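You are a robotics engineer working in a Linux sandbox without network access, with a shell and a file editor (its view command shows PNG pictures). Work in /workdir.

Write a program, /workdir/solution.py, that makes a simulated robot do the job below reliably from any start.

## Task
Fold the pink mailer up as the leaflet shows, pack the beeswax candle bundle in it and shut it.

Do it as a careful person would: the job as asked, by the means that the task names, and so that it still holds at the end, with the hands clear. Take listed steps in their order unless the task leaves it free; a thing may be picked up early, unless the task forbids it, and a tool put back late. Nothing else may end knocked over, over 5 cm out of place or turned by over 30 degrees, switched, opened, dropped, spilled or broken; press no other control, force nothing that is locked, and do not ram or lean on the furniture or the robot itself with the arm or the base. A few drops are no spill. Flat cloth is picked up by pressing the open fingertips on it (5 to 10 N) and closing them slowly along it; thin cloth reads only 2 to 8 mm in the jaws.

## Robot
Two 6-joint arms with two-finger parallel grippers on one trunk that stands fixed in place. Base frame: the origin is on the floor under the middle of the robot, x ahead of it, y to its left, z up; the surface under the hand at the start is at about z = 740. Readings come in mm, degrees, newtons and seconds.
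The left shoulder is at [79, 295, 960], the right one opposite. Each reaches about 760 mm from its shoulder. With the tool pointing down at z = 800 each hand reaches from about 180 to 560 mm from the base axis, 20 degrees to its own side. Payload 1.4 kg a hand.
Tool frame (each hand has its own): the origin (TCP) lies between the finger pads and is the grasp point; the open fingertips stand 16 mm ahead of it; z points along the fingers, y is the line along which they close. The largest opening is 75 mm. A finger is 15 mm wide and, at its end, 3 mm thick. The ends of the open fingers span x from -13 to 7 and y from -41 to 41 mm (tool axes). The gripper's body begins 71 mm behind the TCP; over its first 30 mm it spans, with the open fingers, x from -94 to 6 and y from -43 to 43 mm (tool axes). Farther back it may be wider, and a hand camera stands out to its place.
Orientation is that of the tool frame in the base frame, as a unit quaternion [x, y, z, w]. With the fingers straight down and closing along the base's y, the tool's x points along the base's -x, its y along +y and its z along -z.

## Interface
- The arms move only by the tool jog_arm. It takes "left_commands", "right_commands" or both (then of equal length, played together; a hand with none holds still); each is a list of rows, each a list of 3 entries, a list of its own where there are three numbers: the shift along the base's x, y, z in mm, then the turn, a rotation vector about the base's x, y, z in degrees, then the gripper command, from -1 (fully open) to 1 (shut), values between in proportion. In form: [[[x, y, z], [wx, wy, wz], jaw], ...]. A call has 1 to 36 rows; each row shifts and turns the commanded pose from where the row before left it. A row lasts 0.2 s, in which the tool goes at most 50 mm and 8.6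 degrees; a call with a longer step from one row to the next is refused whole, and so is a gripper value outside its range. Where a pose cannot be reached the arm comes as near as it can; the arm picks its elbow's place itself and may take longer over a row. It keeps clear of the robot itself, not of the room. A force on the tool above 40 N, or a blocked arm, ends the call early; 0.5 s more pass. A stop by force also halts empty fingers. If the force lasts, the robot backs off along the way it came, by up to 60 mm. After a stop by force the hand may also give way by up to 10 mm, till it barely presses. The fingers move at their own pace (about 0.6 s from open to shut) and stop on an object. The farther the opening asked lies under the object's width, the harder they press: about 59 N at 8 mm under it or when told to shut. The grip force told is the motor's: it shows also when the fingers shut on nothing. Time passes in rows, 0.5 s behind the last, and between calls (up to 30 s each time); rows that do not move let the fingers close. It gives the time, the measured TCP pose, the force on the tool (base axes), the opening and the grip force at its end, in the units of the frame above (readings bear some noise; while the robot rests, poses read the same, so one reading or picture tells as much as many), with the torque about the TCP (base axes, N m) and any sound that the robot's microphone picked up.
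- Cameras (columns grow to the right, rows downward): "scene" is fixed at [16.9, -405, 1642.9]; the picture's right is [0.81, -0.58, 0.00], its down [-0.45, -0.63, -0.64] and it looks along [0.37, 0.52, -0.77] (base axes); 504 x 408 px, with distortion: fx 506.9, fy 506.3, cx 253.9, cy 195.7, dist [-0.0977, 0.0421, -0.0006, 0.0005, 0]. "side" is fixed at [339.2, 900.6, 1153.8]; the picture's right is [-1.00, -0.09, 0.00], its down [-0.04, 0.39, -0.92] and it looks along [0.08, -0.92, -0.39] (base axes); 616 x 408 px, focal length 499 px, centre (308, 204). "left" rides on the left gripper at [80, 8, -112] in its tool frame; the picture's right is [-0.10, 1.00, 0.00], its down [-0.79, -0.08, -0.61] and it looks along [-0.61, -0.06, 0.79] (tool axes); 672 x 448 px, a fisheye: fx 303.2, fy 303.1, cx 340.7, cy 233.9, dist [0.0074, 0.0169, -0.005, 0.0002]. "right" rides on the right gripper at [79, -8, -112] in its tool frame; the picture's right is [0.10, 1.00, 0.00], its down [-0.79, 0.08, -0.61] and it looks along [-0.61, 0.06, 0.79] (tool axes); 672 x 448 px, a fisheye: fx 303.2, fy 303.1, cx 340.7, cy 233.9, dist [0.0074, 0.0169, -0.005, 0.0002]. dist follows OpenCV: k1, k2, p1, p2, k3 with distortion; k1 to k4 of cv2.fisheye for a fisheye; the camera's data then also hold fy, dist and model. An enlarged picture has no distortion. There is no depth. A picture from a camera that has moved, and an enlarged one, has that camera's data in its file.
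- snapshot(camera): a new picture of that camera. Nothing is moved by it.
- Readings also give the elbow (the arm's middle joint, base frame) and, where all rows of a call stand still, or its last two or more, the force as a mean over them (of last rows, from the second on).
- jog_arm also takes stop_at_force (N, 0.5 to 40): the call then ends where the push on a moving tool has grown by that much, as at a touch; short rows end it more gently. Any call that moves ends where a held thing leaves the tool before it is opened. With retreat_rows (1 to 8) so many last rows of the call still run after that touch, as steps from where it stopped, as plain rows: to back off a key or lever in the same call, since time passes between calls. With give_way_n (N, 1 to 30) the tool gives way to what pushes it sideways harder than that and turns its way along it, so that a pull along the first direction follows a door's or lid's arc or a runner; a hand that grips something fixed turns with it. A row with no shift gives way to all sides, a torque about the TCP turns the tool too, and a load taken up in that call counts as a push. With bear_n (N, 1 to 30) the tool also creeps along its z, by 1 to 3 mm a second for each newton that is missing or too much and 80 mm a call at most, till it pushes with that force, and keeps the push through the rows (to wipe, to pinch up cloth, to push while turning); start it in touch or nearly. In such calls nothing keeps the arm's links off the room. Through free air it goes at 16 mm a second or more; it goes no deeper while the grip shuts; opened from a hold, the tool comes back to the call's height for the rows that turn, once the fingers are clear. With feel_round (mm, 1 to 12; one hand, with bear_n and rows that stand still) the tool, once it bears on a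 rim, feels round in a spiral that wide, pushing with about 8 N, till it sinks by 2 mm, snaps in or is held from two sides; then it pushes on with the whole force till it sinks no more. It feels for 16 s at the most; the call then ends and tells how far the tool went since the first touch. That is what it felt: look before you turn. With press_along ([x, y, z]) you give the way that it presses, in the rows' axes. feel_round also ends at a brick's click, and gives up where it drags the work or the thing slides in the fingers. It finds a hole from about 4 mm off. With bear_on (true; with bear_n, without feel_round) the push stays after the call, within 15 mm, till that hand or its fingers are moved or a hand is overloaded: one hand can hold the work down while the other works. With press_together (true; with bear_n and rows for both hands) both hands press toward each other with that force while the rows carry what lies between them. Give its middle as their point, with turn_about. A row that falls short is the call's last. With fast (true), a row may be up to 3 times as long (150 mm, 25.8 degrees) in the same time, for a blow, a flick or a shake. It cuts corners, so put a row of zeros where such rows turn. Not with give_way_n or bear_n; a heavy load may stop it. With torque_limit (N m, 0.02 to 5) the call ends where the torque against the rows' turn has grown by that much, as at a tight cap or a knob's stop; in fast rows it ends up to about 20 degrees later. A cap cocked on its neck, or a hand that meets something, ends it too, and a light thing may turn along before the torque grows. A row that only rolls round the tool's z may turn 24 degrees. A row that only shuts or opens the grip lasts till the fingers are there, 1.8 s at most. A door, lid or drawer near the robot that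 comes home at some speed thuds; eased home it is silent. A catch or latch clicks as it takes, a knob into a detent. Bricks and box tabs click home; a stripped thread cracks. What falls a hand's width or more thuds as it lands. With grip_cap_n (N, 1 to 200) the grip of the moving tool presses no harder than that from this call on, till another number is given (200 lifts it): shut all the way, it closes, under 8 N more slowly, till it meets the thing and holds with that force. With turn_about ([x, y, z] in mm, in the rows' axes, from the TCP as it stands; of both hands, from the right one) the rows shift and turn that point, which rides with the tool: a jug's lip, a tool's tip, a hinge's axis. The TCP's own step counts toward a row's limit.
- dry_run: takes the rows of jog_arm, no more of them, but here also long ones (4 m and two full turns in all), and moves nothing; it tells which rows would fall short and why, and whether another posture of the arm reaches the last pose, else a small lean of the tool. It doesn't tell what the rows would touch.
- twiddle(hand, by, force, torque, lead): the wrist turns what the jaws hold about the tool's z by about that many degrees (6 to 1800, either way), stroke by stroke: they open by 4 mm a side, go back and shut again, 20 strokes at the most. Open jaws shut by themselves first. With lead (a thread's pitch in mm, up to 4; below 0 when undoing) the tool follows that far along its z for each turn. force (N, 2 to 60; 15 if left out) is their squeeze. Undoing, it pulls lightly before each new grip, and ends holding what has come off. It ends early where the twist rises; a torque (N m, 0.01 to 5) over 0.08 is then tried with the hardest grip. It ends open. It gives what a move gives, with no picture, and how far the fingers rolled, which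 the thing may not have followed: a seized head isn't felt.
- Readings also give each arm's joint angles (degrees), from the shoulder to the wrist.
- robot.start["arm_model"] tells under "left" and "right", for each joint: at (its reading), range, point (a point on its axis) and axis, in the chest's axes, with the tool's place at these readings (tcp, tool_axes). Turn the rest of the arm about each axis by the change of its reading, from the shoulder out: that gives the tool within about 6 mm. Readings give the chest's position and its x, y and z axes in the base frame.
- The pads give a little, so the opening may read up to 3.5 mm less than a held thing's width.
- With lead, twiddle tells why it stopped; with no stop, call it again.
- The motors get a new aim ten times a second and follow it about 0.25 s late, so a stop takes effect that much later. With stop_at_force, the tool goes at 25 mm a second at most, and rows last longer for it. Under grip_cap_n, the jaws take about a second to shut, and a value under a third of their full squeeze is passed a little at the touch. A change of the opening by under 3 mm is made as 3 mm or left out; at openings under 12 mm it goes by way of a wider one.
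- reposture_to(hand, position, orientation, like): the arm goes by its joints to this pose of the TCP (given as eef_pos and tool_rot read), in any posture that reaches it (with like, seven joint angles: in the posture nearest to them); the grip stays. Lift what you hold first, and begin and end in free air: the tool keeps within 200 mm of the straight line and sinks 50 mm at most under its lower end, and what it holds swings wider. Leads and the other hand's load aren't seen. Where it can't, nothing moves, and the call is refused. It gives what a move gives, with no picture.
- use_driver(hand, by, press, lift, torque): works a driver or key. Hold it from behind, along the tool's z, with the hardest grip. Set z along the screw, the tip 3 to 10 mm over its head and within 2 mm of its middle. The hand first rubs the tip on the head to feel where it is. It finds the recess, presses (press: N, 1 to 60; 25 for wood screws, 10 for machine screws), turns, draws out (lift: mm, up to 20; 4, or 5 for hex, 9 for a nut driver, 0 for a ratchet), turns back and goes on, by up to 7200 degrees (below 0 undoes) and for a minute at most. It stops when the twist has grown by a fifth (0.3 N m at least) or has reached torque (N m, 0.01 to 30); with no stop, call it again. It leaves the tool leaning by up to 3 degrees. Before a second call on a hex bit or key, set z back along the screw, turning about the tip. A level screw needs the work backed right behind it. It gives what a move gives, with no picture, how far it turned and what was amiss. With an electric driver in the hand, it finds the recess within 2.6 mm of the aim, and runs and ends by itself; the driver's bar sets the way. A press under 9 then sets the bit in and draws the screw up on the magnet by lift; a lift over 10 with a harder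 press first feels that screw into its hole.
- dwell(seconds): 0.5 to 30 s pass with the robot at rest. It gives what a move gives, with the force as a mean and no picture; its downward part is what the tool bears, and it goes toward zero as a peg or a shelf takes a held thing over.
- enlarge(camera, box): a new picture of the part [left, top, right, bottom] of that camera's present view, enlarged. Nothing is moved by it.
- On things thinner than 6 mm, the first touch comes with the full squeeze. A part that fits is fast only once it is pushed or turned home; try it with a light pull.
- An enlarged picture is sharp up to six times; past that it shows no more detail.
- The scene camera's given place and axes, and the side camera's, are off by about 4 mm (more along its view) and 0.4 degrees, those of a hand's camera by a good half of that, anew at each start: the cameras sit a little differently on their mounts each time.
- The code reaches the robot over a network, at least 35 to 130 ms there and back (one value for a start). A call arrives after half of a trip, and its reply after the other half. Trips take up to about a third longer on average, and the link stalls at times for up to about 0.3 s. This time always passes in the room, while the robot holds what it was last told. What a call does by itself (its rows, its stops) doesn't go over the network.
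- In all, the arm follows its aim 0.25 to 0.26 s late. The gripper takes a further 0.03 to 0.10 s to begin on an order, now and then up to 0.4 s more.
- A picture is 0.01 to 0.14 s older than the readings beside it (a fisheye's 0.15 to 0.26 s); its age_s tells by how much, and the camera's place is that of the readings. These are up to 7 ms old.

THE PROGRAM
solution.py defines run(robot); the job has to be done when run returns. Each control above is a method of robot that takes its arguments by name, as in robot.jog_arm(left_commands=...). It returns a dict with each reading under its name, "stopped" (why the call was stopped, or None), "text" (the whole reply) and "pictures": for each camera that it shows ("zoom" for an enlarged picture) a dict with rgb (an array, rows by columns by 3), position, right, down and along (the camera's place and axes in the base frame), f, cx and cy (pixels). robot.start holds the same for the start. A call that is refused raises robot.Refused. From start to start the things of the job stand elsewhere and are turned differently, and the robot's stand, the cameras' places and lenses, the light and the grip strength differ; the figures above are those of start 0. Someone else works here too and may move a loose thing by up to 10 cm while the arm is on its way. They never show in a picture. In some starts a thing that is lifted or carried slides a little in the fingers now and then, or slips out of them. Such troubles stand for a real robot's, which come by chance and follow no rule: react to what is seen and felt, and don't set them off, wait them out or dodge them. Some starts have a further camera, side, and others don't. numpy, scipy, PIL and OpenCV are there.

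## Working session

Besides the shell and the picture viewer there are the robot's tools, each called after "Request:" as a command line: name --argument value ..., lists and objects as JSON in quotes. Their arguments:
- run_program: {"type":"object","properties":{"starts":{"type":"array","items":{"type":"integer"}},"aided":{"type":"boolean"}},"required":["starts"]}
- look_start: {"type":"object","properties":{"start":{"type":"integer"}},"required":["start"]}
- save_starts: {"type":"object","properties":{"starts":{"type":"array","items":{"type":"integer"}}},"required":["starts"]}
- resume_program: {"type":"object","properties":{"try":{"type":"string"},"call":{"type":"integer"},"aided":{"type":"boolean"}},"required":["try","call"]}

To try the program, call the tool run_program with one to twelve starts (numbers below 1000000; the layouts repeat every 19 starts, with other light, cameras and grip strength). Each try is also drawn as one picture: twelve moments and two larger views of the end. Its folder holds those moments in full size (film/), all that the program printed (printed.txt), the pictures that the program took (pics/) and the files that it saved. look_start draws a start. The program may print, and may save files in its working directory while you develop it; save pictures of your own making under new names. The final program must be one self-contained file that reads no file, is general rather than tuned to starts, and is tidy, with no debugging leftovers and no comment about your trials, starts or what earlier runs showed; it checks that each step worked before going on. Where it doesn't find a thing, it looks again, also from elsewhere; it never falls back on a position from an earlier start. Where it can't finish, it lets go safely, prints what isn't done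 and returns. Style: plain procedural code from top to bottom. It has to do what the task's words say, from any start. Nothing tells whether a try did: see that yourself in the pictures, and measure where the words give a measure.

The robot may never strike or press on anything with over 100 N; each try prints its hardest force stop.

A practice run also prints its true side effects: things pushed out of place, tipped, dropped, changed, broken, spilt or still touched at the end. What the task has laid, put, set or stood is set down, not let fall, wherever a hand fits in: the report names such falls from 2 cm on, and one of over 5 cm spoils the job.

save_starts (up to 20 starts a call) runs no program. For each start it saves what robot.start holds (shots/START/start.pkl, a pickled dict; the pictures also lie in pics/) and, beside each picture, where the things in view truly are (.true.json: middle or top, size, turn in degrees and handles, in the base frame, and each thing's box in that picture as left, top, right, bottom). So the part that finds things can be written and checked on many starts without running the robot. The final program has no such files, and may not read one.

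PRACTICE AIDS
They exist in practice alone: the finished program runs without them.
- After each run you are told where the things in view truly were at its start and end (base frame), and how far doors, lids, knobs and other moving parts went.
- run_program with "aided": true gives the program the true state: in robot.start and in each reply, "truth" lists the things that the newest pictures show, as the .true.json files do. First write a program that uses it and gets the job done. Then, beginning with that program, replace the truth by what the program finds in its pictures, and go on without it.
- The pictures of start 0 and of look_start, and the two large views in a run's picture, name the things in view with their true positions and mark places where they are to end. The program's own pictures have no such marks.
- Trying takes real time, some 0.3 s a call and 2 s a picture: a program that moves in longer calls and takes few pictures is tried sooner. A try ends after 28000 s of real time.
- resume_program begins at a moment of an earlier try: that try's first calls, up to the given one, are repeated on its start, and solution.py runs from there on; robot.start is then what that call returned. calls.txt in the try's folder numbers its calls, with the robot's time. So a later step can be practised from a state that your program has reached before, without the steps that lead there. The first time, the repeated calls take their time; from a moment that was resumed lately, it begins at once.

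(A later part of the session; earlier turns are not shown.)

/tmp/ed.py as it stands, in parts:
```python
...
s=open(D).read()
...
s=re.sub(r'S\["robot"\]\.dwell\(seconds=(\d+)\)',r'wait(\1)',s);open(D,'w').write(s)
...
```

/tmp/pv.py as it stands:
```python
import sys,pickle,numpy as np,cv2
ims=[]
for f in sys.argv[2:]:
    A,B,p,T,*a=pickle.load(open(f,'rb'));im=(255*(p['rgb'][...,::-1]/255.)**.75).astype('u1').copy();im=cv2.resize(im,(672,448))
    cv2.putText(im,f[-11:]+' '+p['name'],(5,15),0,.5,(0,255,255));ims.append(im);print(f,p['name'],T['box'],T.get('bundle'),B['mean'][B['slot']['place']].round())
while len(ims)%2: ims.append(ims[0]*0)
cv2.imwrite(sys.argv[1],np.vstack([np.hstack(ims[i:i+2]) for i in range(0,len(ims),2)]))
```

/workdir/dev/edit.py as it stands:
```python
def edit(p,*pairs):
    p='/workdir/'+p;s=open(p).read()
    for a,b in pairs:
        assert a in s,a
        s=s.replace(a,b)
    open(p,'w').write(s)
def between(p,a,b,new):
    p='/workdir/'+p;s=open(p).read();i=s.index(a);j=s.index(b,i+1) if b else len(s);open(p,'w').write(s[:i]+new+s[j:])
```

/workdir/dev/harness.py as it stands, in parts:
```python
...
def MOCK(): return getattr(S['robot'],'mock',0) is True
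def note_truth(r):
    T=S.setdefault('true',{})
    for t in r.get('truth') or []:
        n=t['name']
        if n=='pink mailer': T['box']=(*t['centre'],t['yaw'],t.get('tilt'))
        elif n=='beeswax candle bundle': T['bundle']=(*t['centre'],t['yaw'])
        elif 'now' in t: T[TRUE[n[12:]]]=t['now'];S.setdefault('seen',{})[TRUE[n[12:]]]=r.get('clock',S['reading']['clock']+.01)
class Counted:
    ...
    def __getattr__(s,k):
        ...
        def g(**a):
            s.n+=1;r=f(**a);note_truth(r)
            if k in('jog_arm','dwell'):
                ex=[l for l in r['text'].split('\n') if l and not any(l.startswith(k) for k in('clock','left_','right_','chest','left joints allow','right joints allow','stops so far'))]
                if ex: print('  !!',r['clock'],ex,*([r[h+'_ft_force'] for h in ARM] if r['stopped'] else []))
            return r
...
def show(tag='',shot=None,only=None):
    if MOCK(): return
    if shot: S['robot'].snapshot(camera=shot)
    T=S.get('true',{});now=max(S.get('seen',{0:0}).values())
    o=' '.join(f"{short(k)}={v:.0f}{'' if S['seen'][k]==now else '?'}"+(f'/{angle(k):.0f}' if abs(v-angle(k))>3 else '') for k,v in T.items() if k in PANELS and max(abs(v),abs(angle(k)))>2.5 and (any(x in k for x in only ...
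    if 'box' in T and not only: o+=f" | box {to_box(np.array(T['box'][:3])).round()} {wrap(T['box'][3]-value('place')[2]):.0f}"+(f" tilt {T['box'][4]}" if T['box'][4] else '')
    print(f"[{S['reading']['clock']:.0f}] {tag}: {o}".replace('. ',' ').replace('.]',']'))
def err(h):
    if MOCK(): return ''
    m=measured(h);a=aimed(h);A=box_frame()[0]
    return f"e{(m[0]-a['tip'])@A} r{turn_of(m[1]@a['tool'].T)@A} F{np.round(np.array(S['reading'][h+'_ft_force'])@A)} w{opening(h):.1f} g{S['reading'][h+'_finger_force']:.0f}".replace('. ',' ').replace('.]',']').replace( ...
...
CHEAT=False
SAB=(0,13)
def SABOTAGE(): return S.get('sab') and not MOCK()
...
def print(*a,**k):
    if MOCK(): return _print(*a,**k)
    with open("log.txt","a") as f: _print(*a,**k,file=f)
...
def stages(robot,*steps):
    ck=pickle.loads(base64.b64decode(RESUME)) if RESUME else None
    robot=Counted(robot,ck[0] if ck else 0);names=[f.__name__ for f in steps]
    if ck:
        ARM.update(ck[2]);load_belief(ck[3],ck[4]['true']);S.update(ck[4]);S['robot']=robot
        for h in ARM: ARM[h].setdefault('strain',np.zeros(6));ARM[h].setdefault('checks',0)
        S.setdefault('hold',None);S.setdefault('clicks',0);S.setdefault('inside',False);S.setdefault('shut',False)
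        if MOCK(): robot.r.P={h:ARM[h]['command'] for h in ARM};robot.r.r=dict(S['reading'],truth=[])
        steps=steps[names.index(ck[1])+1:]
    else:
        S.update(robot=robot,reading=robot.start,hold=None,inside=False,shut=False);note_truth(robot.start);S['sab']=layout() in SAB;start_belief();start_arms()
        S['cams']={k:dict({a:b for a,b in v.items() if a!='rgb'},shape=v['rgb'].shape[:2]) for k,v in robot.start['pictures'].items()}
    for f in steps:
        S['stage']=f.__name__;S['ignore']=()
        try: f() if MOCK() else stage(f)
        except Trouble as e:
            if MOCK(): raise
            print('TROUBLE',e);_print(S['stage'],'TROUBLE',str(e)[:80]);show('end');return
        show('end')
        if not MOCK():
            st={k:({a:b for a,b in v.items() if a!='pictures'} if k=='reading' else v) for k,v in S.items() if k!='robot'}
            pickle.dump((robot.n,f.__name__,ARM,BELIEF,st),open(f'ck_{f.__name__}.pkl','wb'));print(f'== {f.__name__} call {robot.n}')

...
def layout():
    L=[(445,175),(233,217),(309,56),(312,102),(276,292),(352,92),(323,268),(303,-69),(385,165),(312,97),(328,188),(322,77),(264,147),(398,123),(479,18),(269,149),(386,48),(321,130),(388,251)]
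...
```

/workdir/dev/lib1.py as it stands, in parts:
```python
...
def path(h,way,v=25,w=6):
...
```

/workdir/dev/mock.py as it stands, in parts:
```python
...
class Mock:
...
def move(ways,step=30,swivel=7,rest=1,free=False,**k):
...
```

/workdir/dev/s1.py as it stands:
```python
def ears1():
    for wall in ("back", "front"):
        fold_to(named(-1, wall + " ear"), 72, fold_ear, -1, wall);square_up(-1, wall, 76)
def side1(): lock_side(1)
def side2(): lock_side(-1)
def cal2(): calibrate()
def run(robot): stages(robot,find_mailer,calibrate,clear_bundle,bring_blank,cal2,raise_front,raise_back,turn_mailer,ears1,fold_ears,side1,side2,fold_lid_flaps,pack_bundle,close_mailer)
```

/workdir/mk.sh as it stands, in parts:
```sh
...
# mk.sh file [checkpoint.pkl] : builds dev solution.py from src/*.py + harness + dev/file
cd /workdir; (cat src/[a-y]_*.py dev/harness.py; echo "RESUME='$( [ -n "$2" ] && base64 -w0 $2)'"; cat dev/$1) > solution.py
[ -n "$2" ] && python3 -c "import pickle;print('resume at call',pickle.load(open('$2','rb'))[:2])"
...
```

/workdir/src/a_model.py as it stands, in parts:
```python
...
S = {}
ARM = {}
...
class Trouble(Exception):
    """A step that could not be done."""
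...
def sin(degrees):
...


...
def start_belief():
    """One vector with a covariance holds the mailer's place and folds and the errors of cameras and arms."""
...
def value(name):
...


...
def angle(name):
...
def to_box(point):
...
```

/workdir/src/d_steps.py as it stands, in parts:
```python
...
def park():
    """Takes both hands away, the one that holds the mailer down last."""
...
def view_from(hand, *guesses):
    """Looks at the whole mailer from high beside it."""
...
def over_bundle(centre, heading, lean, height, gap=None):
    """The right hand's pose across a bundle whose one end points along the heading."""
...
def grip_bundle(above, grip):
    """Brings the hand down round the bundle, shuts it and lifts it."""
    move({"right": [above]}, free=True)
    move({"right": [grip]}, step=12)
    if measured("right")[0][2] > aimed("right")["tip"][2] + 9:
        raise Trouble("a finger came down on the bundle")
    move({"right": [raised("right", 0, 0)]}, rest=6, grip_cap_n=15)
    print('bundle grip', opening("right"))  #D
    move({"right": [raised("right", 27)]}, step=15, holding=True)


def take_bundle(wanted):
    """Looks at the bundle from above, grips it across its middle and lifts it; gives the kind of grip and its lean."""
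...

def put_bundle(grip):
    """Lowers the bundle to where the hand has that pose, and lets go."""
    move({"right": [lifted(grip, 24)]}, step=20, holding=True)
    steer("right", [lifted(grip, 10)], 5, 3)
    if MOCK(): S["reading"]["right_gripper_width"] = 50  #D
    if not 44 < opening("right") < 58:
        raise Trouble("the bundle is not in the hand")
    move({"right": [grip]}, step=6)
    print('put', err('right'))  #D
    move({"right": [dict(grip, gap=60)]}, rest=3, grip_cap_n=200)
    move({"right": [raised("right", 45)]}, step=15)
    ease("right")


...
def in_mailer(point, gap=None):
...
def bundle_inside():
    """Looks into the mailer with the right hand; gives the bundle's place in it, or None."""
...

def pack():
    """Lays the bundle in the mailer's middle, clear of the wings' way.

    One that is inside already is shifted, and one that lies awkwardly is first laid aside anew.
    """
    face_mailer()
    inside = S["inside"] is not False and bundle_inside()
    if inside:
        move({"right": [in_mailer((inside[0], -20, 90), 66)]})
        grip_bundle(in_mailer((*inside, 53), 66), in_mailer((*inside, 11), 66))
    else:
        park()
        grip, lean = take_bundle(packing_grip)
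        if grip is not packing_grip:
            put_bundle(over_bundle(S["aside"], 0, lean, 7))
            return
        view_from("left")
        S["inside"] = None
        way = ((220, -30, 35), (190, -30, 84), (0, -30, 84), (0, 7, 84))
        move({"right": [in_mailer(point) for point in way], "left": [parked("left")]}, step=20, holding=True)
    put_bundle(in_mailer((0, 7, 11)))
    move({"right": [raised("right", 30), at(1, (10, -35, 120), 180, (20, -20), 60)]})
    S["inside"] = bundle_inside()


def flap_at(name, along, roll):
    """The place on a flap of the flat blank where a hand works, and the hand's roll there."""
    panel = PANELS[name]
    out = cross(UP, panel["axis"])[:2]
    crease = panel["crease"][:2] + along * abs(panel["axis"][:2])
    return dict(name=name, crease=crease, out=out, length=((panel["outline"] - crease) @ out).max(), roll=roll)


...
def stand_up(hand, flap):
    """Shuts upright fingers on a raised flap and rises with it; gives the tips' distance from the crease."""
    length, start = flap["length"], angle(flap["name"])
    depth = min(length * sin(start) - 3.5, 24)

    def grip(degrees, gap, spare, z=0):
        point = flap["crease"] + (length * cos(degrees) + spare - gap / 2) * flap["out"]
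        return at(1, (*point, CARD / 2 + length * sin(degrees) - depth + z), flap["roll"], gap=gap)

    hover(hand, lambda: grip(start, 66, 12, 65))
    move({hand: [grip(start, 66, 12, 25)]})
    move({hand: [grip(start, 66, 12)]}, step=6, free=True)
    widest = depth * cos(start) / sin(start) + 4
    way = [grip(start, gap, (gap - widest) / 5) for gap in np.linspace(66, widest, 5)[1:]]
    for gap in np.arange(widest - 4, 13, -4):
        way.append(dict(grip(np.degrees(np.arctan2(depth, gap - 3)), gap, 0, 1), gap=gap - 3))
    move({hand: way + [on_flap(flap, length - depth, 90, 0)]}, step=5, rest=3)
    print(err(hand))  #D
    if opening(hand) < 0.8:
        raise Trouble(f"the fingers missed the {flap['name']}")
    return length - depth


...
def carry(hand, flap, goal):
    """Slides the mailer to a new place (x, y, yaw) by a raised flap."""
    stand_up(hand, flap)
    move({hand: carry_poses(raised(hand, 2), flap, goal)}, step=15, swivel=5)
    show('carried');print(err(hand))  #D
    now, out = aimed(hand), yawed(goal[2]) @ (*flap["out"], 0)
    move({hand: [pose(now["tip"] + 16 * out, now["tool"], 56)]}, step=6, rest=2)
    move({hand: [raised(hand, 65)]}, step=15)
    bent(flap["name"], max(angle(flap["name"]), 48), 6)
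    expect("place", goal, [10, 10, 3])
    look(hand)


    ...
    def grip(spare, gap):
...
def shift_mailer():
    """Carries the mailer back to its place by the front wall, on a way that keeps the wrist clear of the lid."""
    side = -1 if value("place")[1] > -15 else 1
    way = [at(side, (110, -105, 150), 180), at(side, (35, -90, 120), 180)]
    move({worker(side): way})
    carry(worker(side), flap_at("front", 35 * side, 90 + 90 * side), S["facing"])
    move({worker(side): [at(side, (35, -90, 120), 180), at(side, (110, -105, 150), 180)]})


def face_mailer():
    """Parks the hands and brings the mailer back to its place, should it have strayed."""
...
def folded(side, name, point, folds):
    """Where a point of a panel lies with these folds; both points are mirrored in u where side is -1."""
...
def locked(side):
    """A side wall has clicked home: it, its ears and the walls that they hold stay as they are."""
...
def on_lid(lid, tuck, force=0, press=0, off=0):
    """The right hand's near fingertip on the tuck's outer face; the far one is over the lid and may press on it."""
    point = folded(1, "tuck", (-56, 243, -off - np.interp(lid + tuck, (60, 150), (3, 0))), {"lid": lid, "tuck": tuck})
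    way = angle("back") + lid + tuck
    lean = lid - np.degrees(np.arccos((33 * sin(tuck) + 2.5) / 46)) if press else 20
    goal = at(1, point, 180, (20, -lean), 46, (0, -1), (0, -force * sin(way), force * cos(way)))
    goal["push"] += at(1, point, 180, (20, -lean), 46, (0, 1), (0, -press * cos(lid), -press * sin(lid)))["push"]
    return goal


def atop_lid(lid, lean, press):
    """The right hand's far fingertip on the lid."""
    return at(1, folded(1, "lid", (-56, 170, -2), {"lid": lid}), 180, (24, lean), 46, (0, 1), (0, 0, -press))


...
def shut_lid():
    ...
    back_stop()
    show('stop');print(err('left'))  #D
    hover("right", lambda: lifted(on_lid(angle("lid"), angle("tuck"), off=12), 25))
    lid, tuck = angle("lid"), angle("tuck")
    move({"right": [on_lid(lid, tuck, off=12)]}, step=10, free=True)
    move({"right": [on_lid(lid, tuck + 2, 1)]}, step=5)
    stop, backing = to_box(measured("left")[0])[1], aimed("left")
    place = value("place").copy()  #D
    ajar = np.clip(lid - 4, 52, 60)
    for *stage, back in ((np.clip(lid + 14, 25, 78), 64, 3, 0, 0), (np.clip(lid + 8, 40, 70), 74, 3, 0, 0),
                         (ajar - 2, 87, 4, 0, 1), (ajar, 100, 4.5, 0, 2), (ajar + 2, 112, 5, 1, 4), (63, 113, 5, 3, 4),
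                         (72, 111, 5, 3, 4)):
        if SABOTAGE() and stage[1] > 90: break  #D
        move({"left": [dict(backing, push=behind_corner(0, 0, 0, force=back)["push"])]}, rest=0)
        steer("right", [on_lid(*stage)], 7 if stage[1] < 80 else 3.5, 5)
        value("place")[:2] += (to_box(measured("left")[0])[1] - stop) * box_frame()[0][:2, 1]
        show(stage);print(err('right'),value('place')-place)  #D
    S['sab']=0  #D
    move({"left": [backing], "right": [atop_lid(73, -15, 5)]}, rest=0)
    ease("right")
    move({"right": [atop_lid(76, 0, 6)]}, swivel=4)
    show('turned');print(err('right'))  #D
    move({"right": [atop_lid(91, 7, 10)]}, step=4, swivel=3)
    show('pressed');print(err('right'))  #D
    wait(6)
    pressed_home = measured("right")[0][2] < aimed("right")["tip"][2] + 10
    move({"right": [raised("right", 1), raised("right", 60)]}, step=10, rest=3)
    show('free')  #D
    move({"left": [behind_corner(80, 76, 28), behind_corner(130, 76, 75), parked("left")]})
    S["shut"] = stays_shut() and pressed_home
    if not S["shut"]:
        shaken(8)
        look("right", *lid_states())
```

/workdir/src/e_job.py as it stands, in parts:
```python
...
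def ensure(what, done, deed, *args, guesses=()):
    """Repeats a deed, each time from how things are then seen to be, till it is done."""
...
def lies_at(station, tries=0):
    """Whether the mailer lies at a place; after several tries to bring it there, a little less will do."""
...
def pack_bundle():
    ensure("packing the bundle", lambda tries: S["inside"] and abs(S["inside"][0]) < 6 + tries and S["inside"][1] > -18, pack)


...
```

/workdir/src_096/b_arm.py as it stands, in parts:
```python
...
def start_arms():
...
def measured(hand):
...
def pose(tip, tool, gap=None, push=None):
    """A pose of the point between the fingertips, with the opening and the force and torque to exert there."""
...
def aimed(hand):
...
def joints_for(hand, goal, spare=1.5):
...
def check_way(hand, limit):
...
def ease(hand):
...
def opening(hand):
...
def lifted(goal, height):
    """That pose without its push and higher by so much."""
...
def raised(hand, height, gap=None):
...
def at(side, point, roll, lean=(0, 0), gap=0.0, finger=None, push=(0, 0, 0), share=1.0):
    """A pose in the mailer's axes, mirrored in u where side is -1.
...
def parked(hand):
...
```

```bash
cd /workdir
grep -B6 -A8 "SEE FAILED" runs/097_start19/log.txt | cut -c1-200; echo; grep -B3 -A6 "the arm was" runs/097_start33/log.txt | cut -c1-260 | head -30; echo; grep -E -B3 -A3 "!! 50[0-9]" runs/097_start32/log.txt | cut -c1-260; for s in 29 30 32; do grep -B3 -A3 -m1 "force" runs/097_start$s/log.txt | cut -c1-260; done
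```

```text
e[-1.5 -2.8 0.2] r[-0.8 0.2 -0.1] F[-0 -1 12] w0.0 g45
[755] 15: lo=90 lt=85/77 li=95/107 ro=89 rt=85 ri=94
e[-3.3 -3.7 -1.7] r[-0.9 0.3 -0.2] F[-1 -2 19] w0.0 g46
[758] end: lid=5? tu=-6? | box [ 3 -3  1] -0
== side2 call 413
hold e[ 1.5 -2.1 1.2] r[-0.2 -0.3 -0.1] F[ 3 -4 17] w0.0 g44
SEE FAILED 66 left [(0, 85, 45), (1, 87, 44), (2, 88, 44)]
SEE FAILED 67 scene [(0, 67, 36)]
folding the left wing: the mailer is not seen where it should be
[779] trouble: lid=4 tu=-6? | box [ 3 -0  1] -0
hold e[2.8 0.4 1.4] r[ 0.1 -0.8 -0.5] F[ 3 -3 16] w0.0 g45
  see 71 l level 2 [-0. -0.] [(0, 84, 44), (1, 87, 43), (2, 94, 13)]
[841] left wing: lw=14/2 lid=7
e[-0.2 2.5 1.3] r[ 0.6 -0.1 0.1] F[-2 7 -0] w0.0 g45 [ 0.1 -0.2  0.6 -0.5  0.7  0.1]
[845] left wing: lw=88/2 lid=8?
e[ 3.1 -17  -8.1] r[-3.4 0.1 -1.3] F[-1 4 -2] w0.0 g45 [ 0.1 -0.2  0.4 -0.7  0.1  0.2]

[61] end:  | box [  1 -10   1] 1
== clear_bundle call 35
z 4.7 4.1 4.3 e[ 2 17.5 2.3] r[ 3.3 0.5 -0 ] F[ 1 3 12] w0.0 g40
z 3.3   !! 85.1 ['stopped in row 5 (left hand): the arm was blocked (hand on something outside); the commanded pose is now the measured one'] [-0.6, 1.1, 3.0] [0.1, -0.5, -0.2]
fetching the blank: a move ended early: stopped in row 5 (left hand): the arm was blocked (hand on something outside); the commanded pose is now the measured one
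[85] trouble:  | box [ -0 -24   1] 0
z 2.7 2.8 2.5 e[-2.5 -8.9 0.5] r[-1.2 0.8 0.1] F[2 8 9] w0.0 g39
z 1.2 1.6 1.4 e[ -1.8 -10.2 -0.6] r[-1.5 0.9 0.2] F[ 2 7 10] w0.0 g39
w16.5,g14 2g13 7g12 11g12 15g10 18g7 18g5 19g15 21g11 23g11 27g11 30g10 33g10 36g11 39g11 42g11 45g11 49g11 52g11 a52 e[-9.2 7.5 -5.7] r[2.2 2 0.4] F[ 6 -4 18] w45.5 g10
[171] pinched: rbe=25 | box [  0 -10   2] 0
w16.3,g13 30g9 57g0 a75 e[-15.2  0.9 -1.4] r[ 0.8 1.9 -0.6] F[ 3 1 16] w29.2 g0

[92] pinched: rbe=11 | box [ 1 -6  2] -0
w17.0,g12 13g11 17g9 22g13 26g11 31g14 34g11 39g11 43g9 47g9 48g7 45g8 48g15 51g15 54g14 57g14 a58 e[ 2  1.2 -3.1] r[ 0.3 -0.4 -0 ] F[ 8 -3 18] w45.1 g14
[127] pinched: rbe=29 | box [ 2 -6  2] 0
  !! 134.5 ['stopped in row 6 (left hand): the force on the tool passed its limit at 40 N (the readings are from after the stop); the commanded pose is now the measured one'] [-1.8, 0.7, 0.8] [-0.2, 0.0, -0.6]
fetching the blank: a move ended early: stopped in row 6 (left hand): the force on the tool passed its limit at 40 N (the readings are from after the stop); the commanded pose is now the measured one
[134] trouble: rbe=30 | box [ 1 -7  2] 0
  !! 164.2 ['stopped in row 13 (left hand): the held thing left the tool; the commanded pose is now the measured one'] [-2.2, -0.4, -1.1] [0.0, 0.1, 1.8]
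w14.4,g14 2g14 6g14 10g13 13g11 17g10 22g14 25g13 29g10 31g7 12g0 a12 e[-0.1 0.7 -5.4] r[-0.2 -0 -0.4] F[-2 -8 18] w39.2 g0
[93] pinched: fr=12 | box [-1  6  2] 0
w16.5,g13 13g12 17g10 22g14 25g12 29g10 33g10 37g9 40g8 40g7 42g13 44g10 46g10 49g10 52g9 55g10 58g10 a58 e[-4.1 0.9 -6.6] r[ 1  0.8 -0.7] F[-3 -8 16] w45.8 g10
  !! 124.4 ['stopped in row 2 (left hand): the force on the tool passed its limit at 40 N (the readings are from after the stop); the commanded pose is now the measured one'] [2.7, -1.8, -1.8] [0.3, -0.1, 0.1]
folding the front: a move ended early: stopped in row 2 (left hand): the force on the tool passed its limit at 40 N (the readings are from after the stop); the commanded pose is now the measured one
[124] trouble: fr=29/37 | box [-4 14  2] 1
e[-1.7 8.3 -0.4] r[1.8 0.5 0.3] F[-0 -2 -2] w2.4 g16
[114] pinched: rbe=25 | box [-2 -3  2] -0
w16.7,g10 29g13 34g6 52g0 a65 e[-9.4 4.2 -3.1] r[ 0.9 1.5 -0.2] F[ 5 2 18] w31.1 g0
[138] pinched: rbe=33 | box [-2 -2  2] 0
  !! 144.7 ['stopped in row 7 (left hand): the force on the tool passed its limit at 40 N (the readings are from after the stop); the commanded pose is now the measured one'] [1.4, -1.7, 2.1] [0.2, -0.5, -0.5]
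fetching the blank: a move ended early: stopped in row 7 (left hand): the force on the tool passed its limit at 40 N (the readings are from after the stop); the commanded pose is now the measured one
[145] trouble: rbe=47/34 | box [-3 -2  2] -0
e[ 4.9 -0.8 2.8] r[-0.2 -0.9 0 ] F[ 5 4 -0] w2.9 g7
```

```bash
cd /workdir && grep -E "!!" runs/097_start32/log.txt | cut -c1-260 | grep -v -E "held thing|click"; grep -B8 -A3 "cannot reach" runs/097_start32/log.txt | cut -c1-160; cd runs/097_start19; cd ../..; python3 dev/ov.py /tmp/a.png belief 1 runs/097_start19/see_06[5-7].pkl runs/097_start19/see_071.pkl >/dev/null 2>&1; python3 /tmp/pv.py /tmp/b.png runs/097_start19/see_06[5-7].pkl runs/097_start19/see_071.pkl; sed -n '/^def see(/,/^def see_fingertips/p' src/c_vision.py
```

```text
  !! 144.7 ['stopped in row 7 (left hand): the force on the tool passed its limit at 40 N (the readings are from after the stop); the commanded pose is now the measured one'] [1.4, -1.7, 2.1] [0.2, -0.5, -0.5]
  !! 527.3 ['the right forearm leant on something, up to 4 N']
bundle [ 393.9 -354.4] 179 True (397.0, -352.0, 757.0, -1.0) packing_grip [ 395.4 -354.4]
bundle grip 51.0
put e[-0.6 0.5 6.3] r[0.1 0.2 0.3] F[ 1 -1 6] w51.0 g15
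inside [-3.8 10.9] 88.95462818077085 True [-3.6 12.1 19. ]
[1101] end: lw=87 lid=-20/-17 rw=88 tu=49 | box [-1 -4  1] -0
== pack_bundle call 622
[1111] stop: lw=87 lid=-20 rw=88 tu=49 | box [-0 -4  1] 0
e[0.2 0.8 1.5] r[ 0.1 -0.1 0.1] F[-0 -6 2] w0.0 g39
shutting the lid: the right hand cannot reach [500.  61. 960.]
[1111] trouble: lw=87 lid=-20 rw=88 tu=49 | box [-0 -4  1] 0
[1158] stop: lw=87 lid=-20 rw=88 tu=49 | box [ 0 -4  1] 1
e[-0.2 1.2 1.8] r[ 0 -0.3 0.3] F[-0 -5 2] w0.0 g39
runs/097_start19/see_065.pkl right (381.0, 6.0, 741.0, -89.0, 0) (388.0, -350.0, 757.0, 179.0) [383.   9. -89.]
runs/097_start19/see_066.pkl left (381.0, 6.0, 741.0, -89.0, 0) (388.0, -350.0, 757.0, 179.0) [381.   9. -89.]
runs/097_start19/see_067.pkl scene (381.0, 6.0, 741.0, -89.0, 0) (388.0, -350.0, 757.0, 179.0) [381.   9. -89.]
runs/097_start19/see_071.pkl left (382.0, 7.0, 741.0, -89.0, 0) (388.0, -350.0, 757.0, 179.0) [383.   9. -89.]
def see(picture, guesses=({},), shifts=(0, 10, 45)):
    """Fits the mailer to a picture under each guess at some folds, with ever more doubt till the two agree well.

    It keeps the best fit; where none will do, it leaves the belief as it was and gives False.
    """
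    mean, cov = BELIEF["mean"], BELIEF["cov"]
    best = dict(score=-np.inf, close=False, mean=mean, cov=cov)
    for level, shift in enumerate(shifts):
        for guess in guesses:
            BELIEF.update(mean=mean.copy(), cov=cov.copy())
            settled("play", 0, PLAY)
            for name, degrees in guess.items():
                settled(name, degrees, 7)
            shaken(shift)
            pro, contra = fit_mailer(picture)
            score = pro - 1.5 * contra - 10 * level - 3 * (guess is not guesses[0])
            S.setdefault("fits", []).append((level, round(pro), round(contra)))  #D
            if pro > 25 + 2 * contra and score > best["score"]:
                best = dict(BELIEF, score=score, close=contra < 4 + pro / 6)
                S["votes"] = pro, contra, level  #D
        if best["close"]:
            break
    BELIEF.update(mean=best["mean"], cov=best["cov"])
    return best["score"] > -np.inf


def fingertip_near(picture, pixel):
    """The middle of the dark fingertip's end near this pixel."""
    window = np.mgrid[-16:16:0.25, -14:14:0.25][::-1].transpose(1, 2, 0) + pixel
    light = sample(picture["rgb"].max(2).astype("f4"), window)
    dark = light < (np.percentile(light, 4) + np.percentile(light[:24], 10)) / 2
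    blobs = cv2.connectedComponents(dark.astype("u1"))[1]
    return window[blobs == np.bincount(blobs[-1], dark[-1]).argmax()][:480].mean(0)


def see_fingertips(picture):
```

View /tmp/a.png

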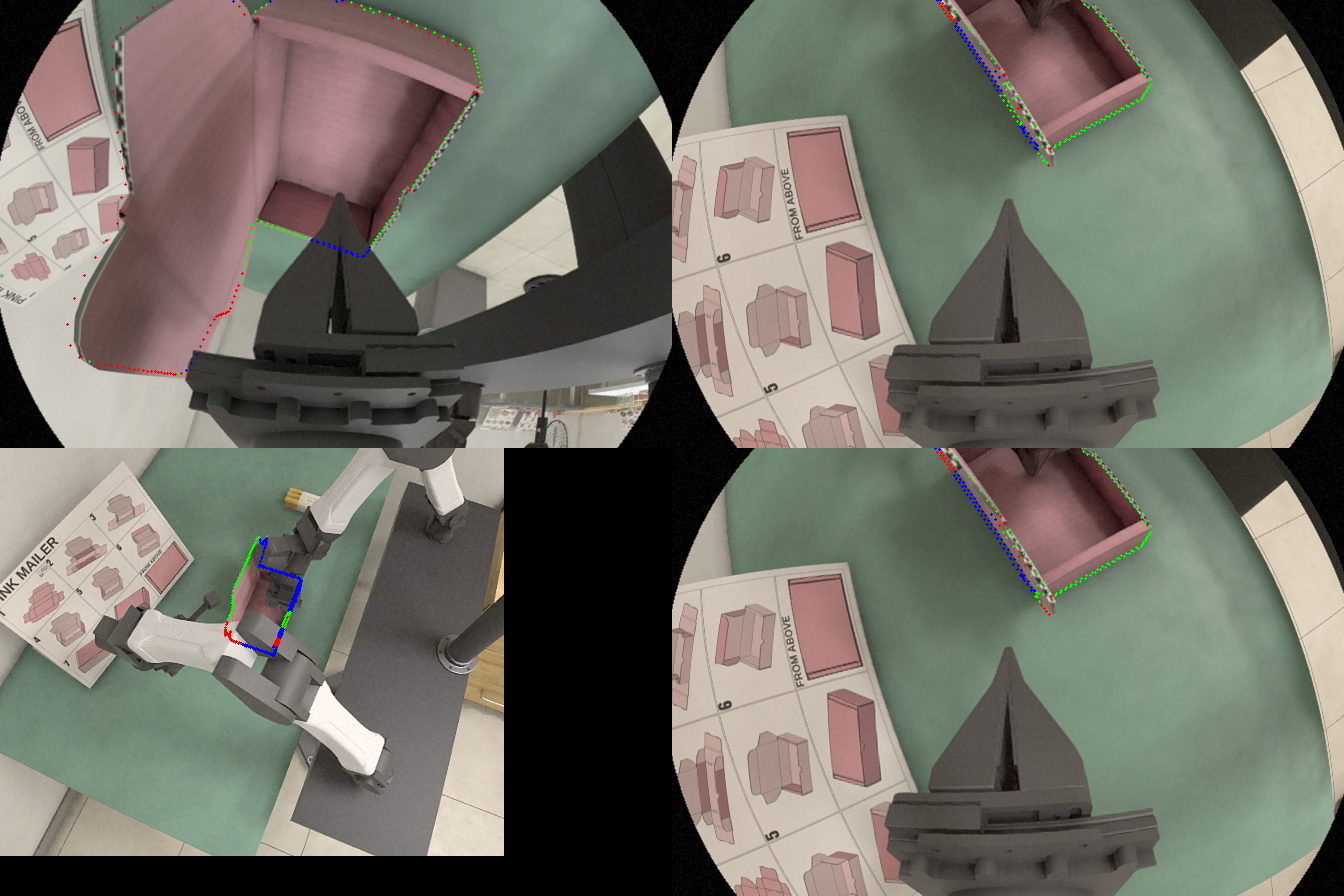

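```bash
cd /workdir && sed -n '/^def follow(/,/^def top_view/p' src/c_vision.py; cat > /tmp/t2.py <<'E'
import sys;sys.path.insert(0,'/workdir/dev');sys.path.append('/workdir')
import mock,numpy as np
so=mock.so
m=mock.Mock(6);so.S.update(robot=m,reading=m.start,hold=None);so.start_belief();so.start_arms()
for s in(1,-1): so.locked(s)
def marg(g,h='right'):
    q=so.joints_for(h,g,-99)
    if q is None: return 'X'
    lo,hi=so.ARM[h]['chain']['range'].T;m=np.degrees(np.minimum(q-lo,hi-q));return f'J{m.argmin()+1}:{m.min():.0f}'
for pl in((376,0,-90),(398,0,-90),(398,20,-90),(398,20,-82),(398,20,-98),(398,-20,-90),(410,20,-90),(355,0,-90)):
    so.value('place')[:]=pl;o=[]
    for lid in(-26,-18):
      for u,lean,lift in((-56,(20,-20),25),(-46,(20,-20),25),(-46,(20,-30),25),(-46,(20,-38),25),(-46,(20,-30),15)):
        p=so.folded(1,'tuck',(u,243,-15),dict(lid=lid,tuck=49));o.append(marg(so.lifted(so.at(1,p,180,lean,46,(0,-1)),lift)))
      o.append('|')
    print(pl,*o,marg(so.at(1,(20,-10,225),180,(25,-25),46)),marg(so.at(1,(0,-20,180),180,(5,-5),75)),marg(so.at(1,(20,-45,170),180,(0,-15),75)))
E
python3 /tmp/t2.py
```

```text
def follow(picture, guesses=({},)):
    """Finds the mailer in a hand's picture; gives by how many mm it lies off the expected place."""
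    before = value("place").copy()
    if not see(picture, guesses):
        if not see(take_picture("scene"), guesses, [45]):
            raise Trouble("the mailer is not seen where it should be")
        see(picture, guesses)
    return np.linalg.norm((value("place") - before) * [1, 1, 2])


def look(hand, *guesses):
    """Looks at the mailer with a hand's camera; each guess is a dict of angles that some folds may have."""
    shaken(2, 0.5)
    return follow(take_picture(hand), guesses or [{}])


def top_view(picture, height):
(376, 0, -90) J4:23 J4:25 J4:45 J4:58 J4:47 | J4:26 J4:28 J4:46 J4:58 J4:48 | J4:54 J4:19 J4:29
(398, 0, -90) X X J4:42 J4:56 J4:44 | J4:18 J4:22 J4:43 J4:56 J4:45 | J4:54 J4:16 J4:29
(398, 20, -90) X X J4:38 J4:53 J4:41 | X X J4:40 J4:54 J4:42 | J4:53 J4:13 J4:26
(398, 20, -82) X X J4:38 J4:55 J4:41 | X X J4:41 J4:56 J4:43 | J4:53 J4:14 J4:30
(398, 20, -98) X X J4:37 J4:51 J4:40 | X X J4:38 J4:51 J4:41 | J4:52 J4:11 J4:22
(398, -20, -90) J4:20 J4:23 J4:44 J4:58 J4:47 | J4:25 J4:27 J4:46 J4:58 J4:48 | J4:54 J4:19 J4:31
(410, 20, -90) X X J4:35 J4:52 J4:38 | X X J4:38 J4:53 J4:40 | J4:53 J4:11 J4:26
(355, 0, -90) J4:29 J4:30 J4:47 J4:59 J4:49 | J4:31 J4:32 J4:47 J4:59 J4:50 | J4:54 J4:21 J4:30
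```

```bash
cd /workdir && python3 - <<'E'
import sys;sys.path.insert(0,'dev');from edit import *
f='src/d_steps.py'
edit(f,
('''def flap_at(name, along, roll):
    """The place on a flap of the flat blank where a hand works, and the hand's roll there."""''','''def flap_at(name, along, roll, wide=66, depth=24):
    """The place on a flap of the flat blank where a hand works, with the roll, opening and depth of its grip."""'''),
('''    return dict(name=name, crease=crease, out=out, length=((panel["outline"] - crease) @ out).max(), roll=roll)''',
'''    length = ((panel["outline"] - crease) @ out).max()
    return dict(name=name, crease=crease, out=out, length=length, roll=roll, wide=wide, depth=depth)'''),
('''    length, start = flap["length"], angle(flap["name"])
    depth = min(length * sin(start) - 3.5, 24)''','''    length, wide, start = flap["length"], flap["wide"], angle(flap["name"])
    depth = min(length * sin(start) - 3.5, flap["depth"])'''),
('''grip(start, 66, 12, 65))
    move({hand: [grip(start, 66, 12, 25)]})
    move({hand: [grip(start, 66, 12)]}''','''grip(start, wide, 12, 89 - flap["depth"]))
    move({hand: [grip(start, wide, 12, 25)]})
    move({hand: [grip(start, wide, 12)]}'''),
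('np.linspace(66, widest, 5)','np.linspace(wide, widest, 5)'),
('''pose(now["tip"] + 16 * out, now["tool"], 56)''','''pose(now["tip"] + 0.38 * (flap["wide"] - 24) * out, now["tool"], flap["wide"] - 10)'''),
('''flap_at("front", 35 * side, 90 + 90 * side)''','''flap_at("front", 35 * side, 90 + 90 * side, 40, 13)'''),
('rest=6, grip_cap_n=15)','rest=6, grip_cap_n=22)'),
('''    if MOCK(): S["reading"]["right_gripper_width"] = 50  #D
    if not 44 < opening("right") < 58:
        raise Trouble("the bundle is not in the hand")
    move({"right": [grip]}, step=6)
    print('put', err('right'))  #D
''','''    if MOCK(): S["reading"]["right_gripper_width"] = 50  #D
    if not holds_bundle():
        raise Trouble("the bundle is not in the hand")
    move({"right": [grip]}, step=6)
    print('put', err('right'))  #D
    if measured("right")[0][2] > grip["tip"][2] + 17 or S.pop('sab2', 0):
        raise Trouble("the bundle has caught on something")
'''),
('''def put_bundle(grip):''','''def holds_bundle():
    return 44 < opening("right") < 58 and S["reading"]["right_finger_force"] > 4


def put_bundle(grip):'''),
)
between(f,'def pack():','def flap_at(','''def bring_bundle(lean):
    """Carries the held bundle over the walls into the mailer; should that fail, it is not let fall but laid back."""
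    way = [in_mailer(point) for point in ((220, -30, 35), (190, -30, 84), (0, -30, 84), (0, 7, 84))]
    try:
        view_from("left")
        S["inside"] = None
        move({"right": way, "left": [parked("left")]}, step=20, holding=True)
        S['sab2'] = S.pop('sab1', 0) and not MOCK()  #D
        put_bundle(in_mailer((0, 7, 11)))
    except Trouble:
        if holds_bundle():
            ease("right")
            u, _, z = to_box(aimed("right")["tip"])
            if u < 180:
                move({"right": [raised("right", 90 - z), *way[2::-1]]}, step=20, holding=True)
            put_bundle(over_bundle(S["aside"], 0, lean, 7))
        raise


def pack():
    """Lays the bundle in the mailer's middle, clear of the wings' way.

    One that is inside already is shifted, and one that lies awkwardly is first laid aside anew.
    """
    if not (S["inside"] and lies_at(S["facing"], 6)):
        face_mailer()
    inside = S["inside"] is not False and bundle_inside()
    if inside:
        move({"right": [in_mailer((inside[0], -20, 90), 66)]})
        grip_bundle(in_mailer((*inside, 53), 66), in_mailer((*inside, 11), 66))
        put_bundle(in_mailer((0, 7, 11)))
    else:
        park()
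        grip, lean = take_bundle(packing_grip)
        if grip is not packing_grip:
            put_bundle(over_bundle(S["aside"], 0, lean, 7))
            return
        bring_bundle(lean)
    move({"right": [raised("right", 30), at(1, (10, -35, 120), 180, (20, -20), 60)]})
    S["inside"] = bundle_inside()


''')
edit(f,('''(-56, 243, -off''','''(-46, 243, -off'''),('''(-56, 170, -2)''','''(-46, 170, -2)'''),
('''if press else 20
''','''if press else np.interp(lid, (-15, 20), (31, 20))
'''),
('''    ajar = np.clip(lid - 4, 52, 60)
    for *stage, back in ((np.clip(lid + 14, 25, 78), 64, 3, 0, 0), (np.clip(lid + 8, 40, 70), 74, 3, 0, 0),
                         (ajar - 2, 87, 4, 0, 1), (ajar, 100, 4.5, 0, 2), (ajar + 2, 112, 5, 1, 4), (63, 113, 5, 3, 4),
                         (72, 111, 5, 3, 4)):
''','''    ajar, most = np.clip(lid - 4, 52, 60), 108 if lid < 30 else 113
    for *stage, back in ((np.clip(lid + 14, 25, 78), 64, 3, 0, 0), (np.clip(lid + 8, 40, 70), 74, 3, 0, 0),
                         (ajar - 2, 87, 4, 0, 1), (ajar, 98, 4, 0, 2), (ajar + 2, most, 4.5, 1, 3),
                         (63, most + 1, 4.5, 3, 3), (72, most + 1, 4.5, 3, 2)):
'''),
('''3.5, 5)
        value''','''3.5, 4.5)
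        value'''),
('''        show(stage);print(err('right'),value('place')-place)  #D
''','''        show(np.array(stage));print(err('right'),value('place')-place)  #D
        check_way("right", 19)
'''),
('''"right": [atop_lid(73, -15, 5)]}, rest=0)''','''"right": [atop_lid(73, -15, 5)]}, rest=0, grip_cap_n=5)'''),
('''raised("right", 60)]}, step=10, rest=3)''','''raised("right", 60)]}, step=10, rest=3, grip_cap_n=200)'''),
)
edit('src/e_job.py',('''    ensure("packing the bundle", lambda tries: S["inside"] and abs(S["inside"][0]) < 6 + tries and S["inside"][1] > -18, pack)''',
'''    """The bundle has to leave room for the wings at its ends; one that lies at a wall cannot be gripped anew."""
    ensure("packing the bundle", lambda tries: S["inside"] and (abs(S["inside"][0]) < 6 + tries or abs(S["inside"][1]) > 21), pack)'''))
edit('dev/harness.py',("S['sab']=layout() in SAB;","S['sab']=layout() in SAB;S['sab1']=layout() in SAB1;"),("SAB=(0,13)","SAB=()\nSAB1=(3,12)"),
("            s.n+=1;r=f(**a);note_truth(r)\n","            s.n+=1;r=f(**a);note_truth(r)\n            if r.get('clock',0)>2100 and not MOCK(): raise TimeoutError\n"),
("        except Trouble as e:\n            if MOCK(): raise","        except (Trouble,TimeoutError) as e:\n            if MOCK(): raise"))
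E
grep -n "grip_cap_n" src/*.py | cut -c1-170; ./mk.sh s1.py 2>&1 | grep -E 'mock|UNR|Err' ; python3 dev/mock.py 6 | grep -E "close_mailer|pack" | tr ';' '\n'
```

```text
src/d_steps.py:152:    move({hand: [dict(pressed, gap=span + 10)]}, rest=0, grip_cap_n=15)
src/d_steps.py:162:    move({hand: leaving[:2]}, rest=2, grip_cap_n=200)
src/d_steps.py:213:    move({"right": [raised("right", 0, 0)]}, rest=6, grip_cap_n=22)
src/d_steps.py:247:    move({"right": [dict(grip, gap=60)]}, rest=3, grip_cap_n=200)
src/d_steps.py:862:    move({"left": [backing], "right": [atop_lid(73, -15, 5)]}, rest=0, grip_cap_n=5)
src/d_steps.py:870:    move({"right": [raised("right", 1), raised("right", 60)]}, step=10, rest=3, grip_cap_n=200)
src/e_job.py:10:                    move({hand: [raised(hand, 0)]}, rest=3, grip_cap_n=200)
mock ok 798
pack_bundle: l front 4 tip[-22 -12  2]@[-79 -59 55]
 r front 4 tip[ 0 7 11]@[ 24 -50 54]
close_mailer: l back 0 tip[-74 62 26]@[-81 56 38]
 l left back ear 1 tip[-74 62 26]@[-90 55 50]
 l left outer 0 tip[-74 62 26]@[-96 56 42]
 l left top 3 tip[-74 62 26]@[-92 55 52]
 l left inner 3 tip[-74 62 26]@[-89 55 48]
 r front 6 tip[-44 -25 64]@[-37 -56 59]
```

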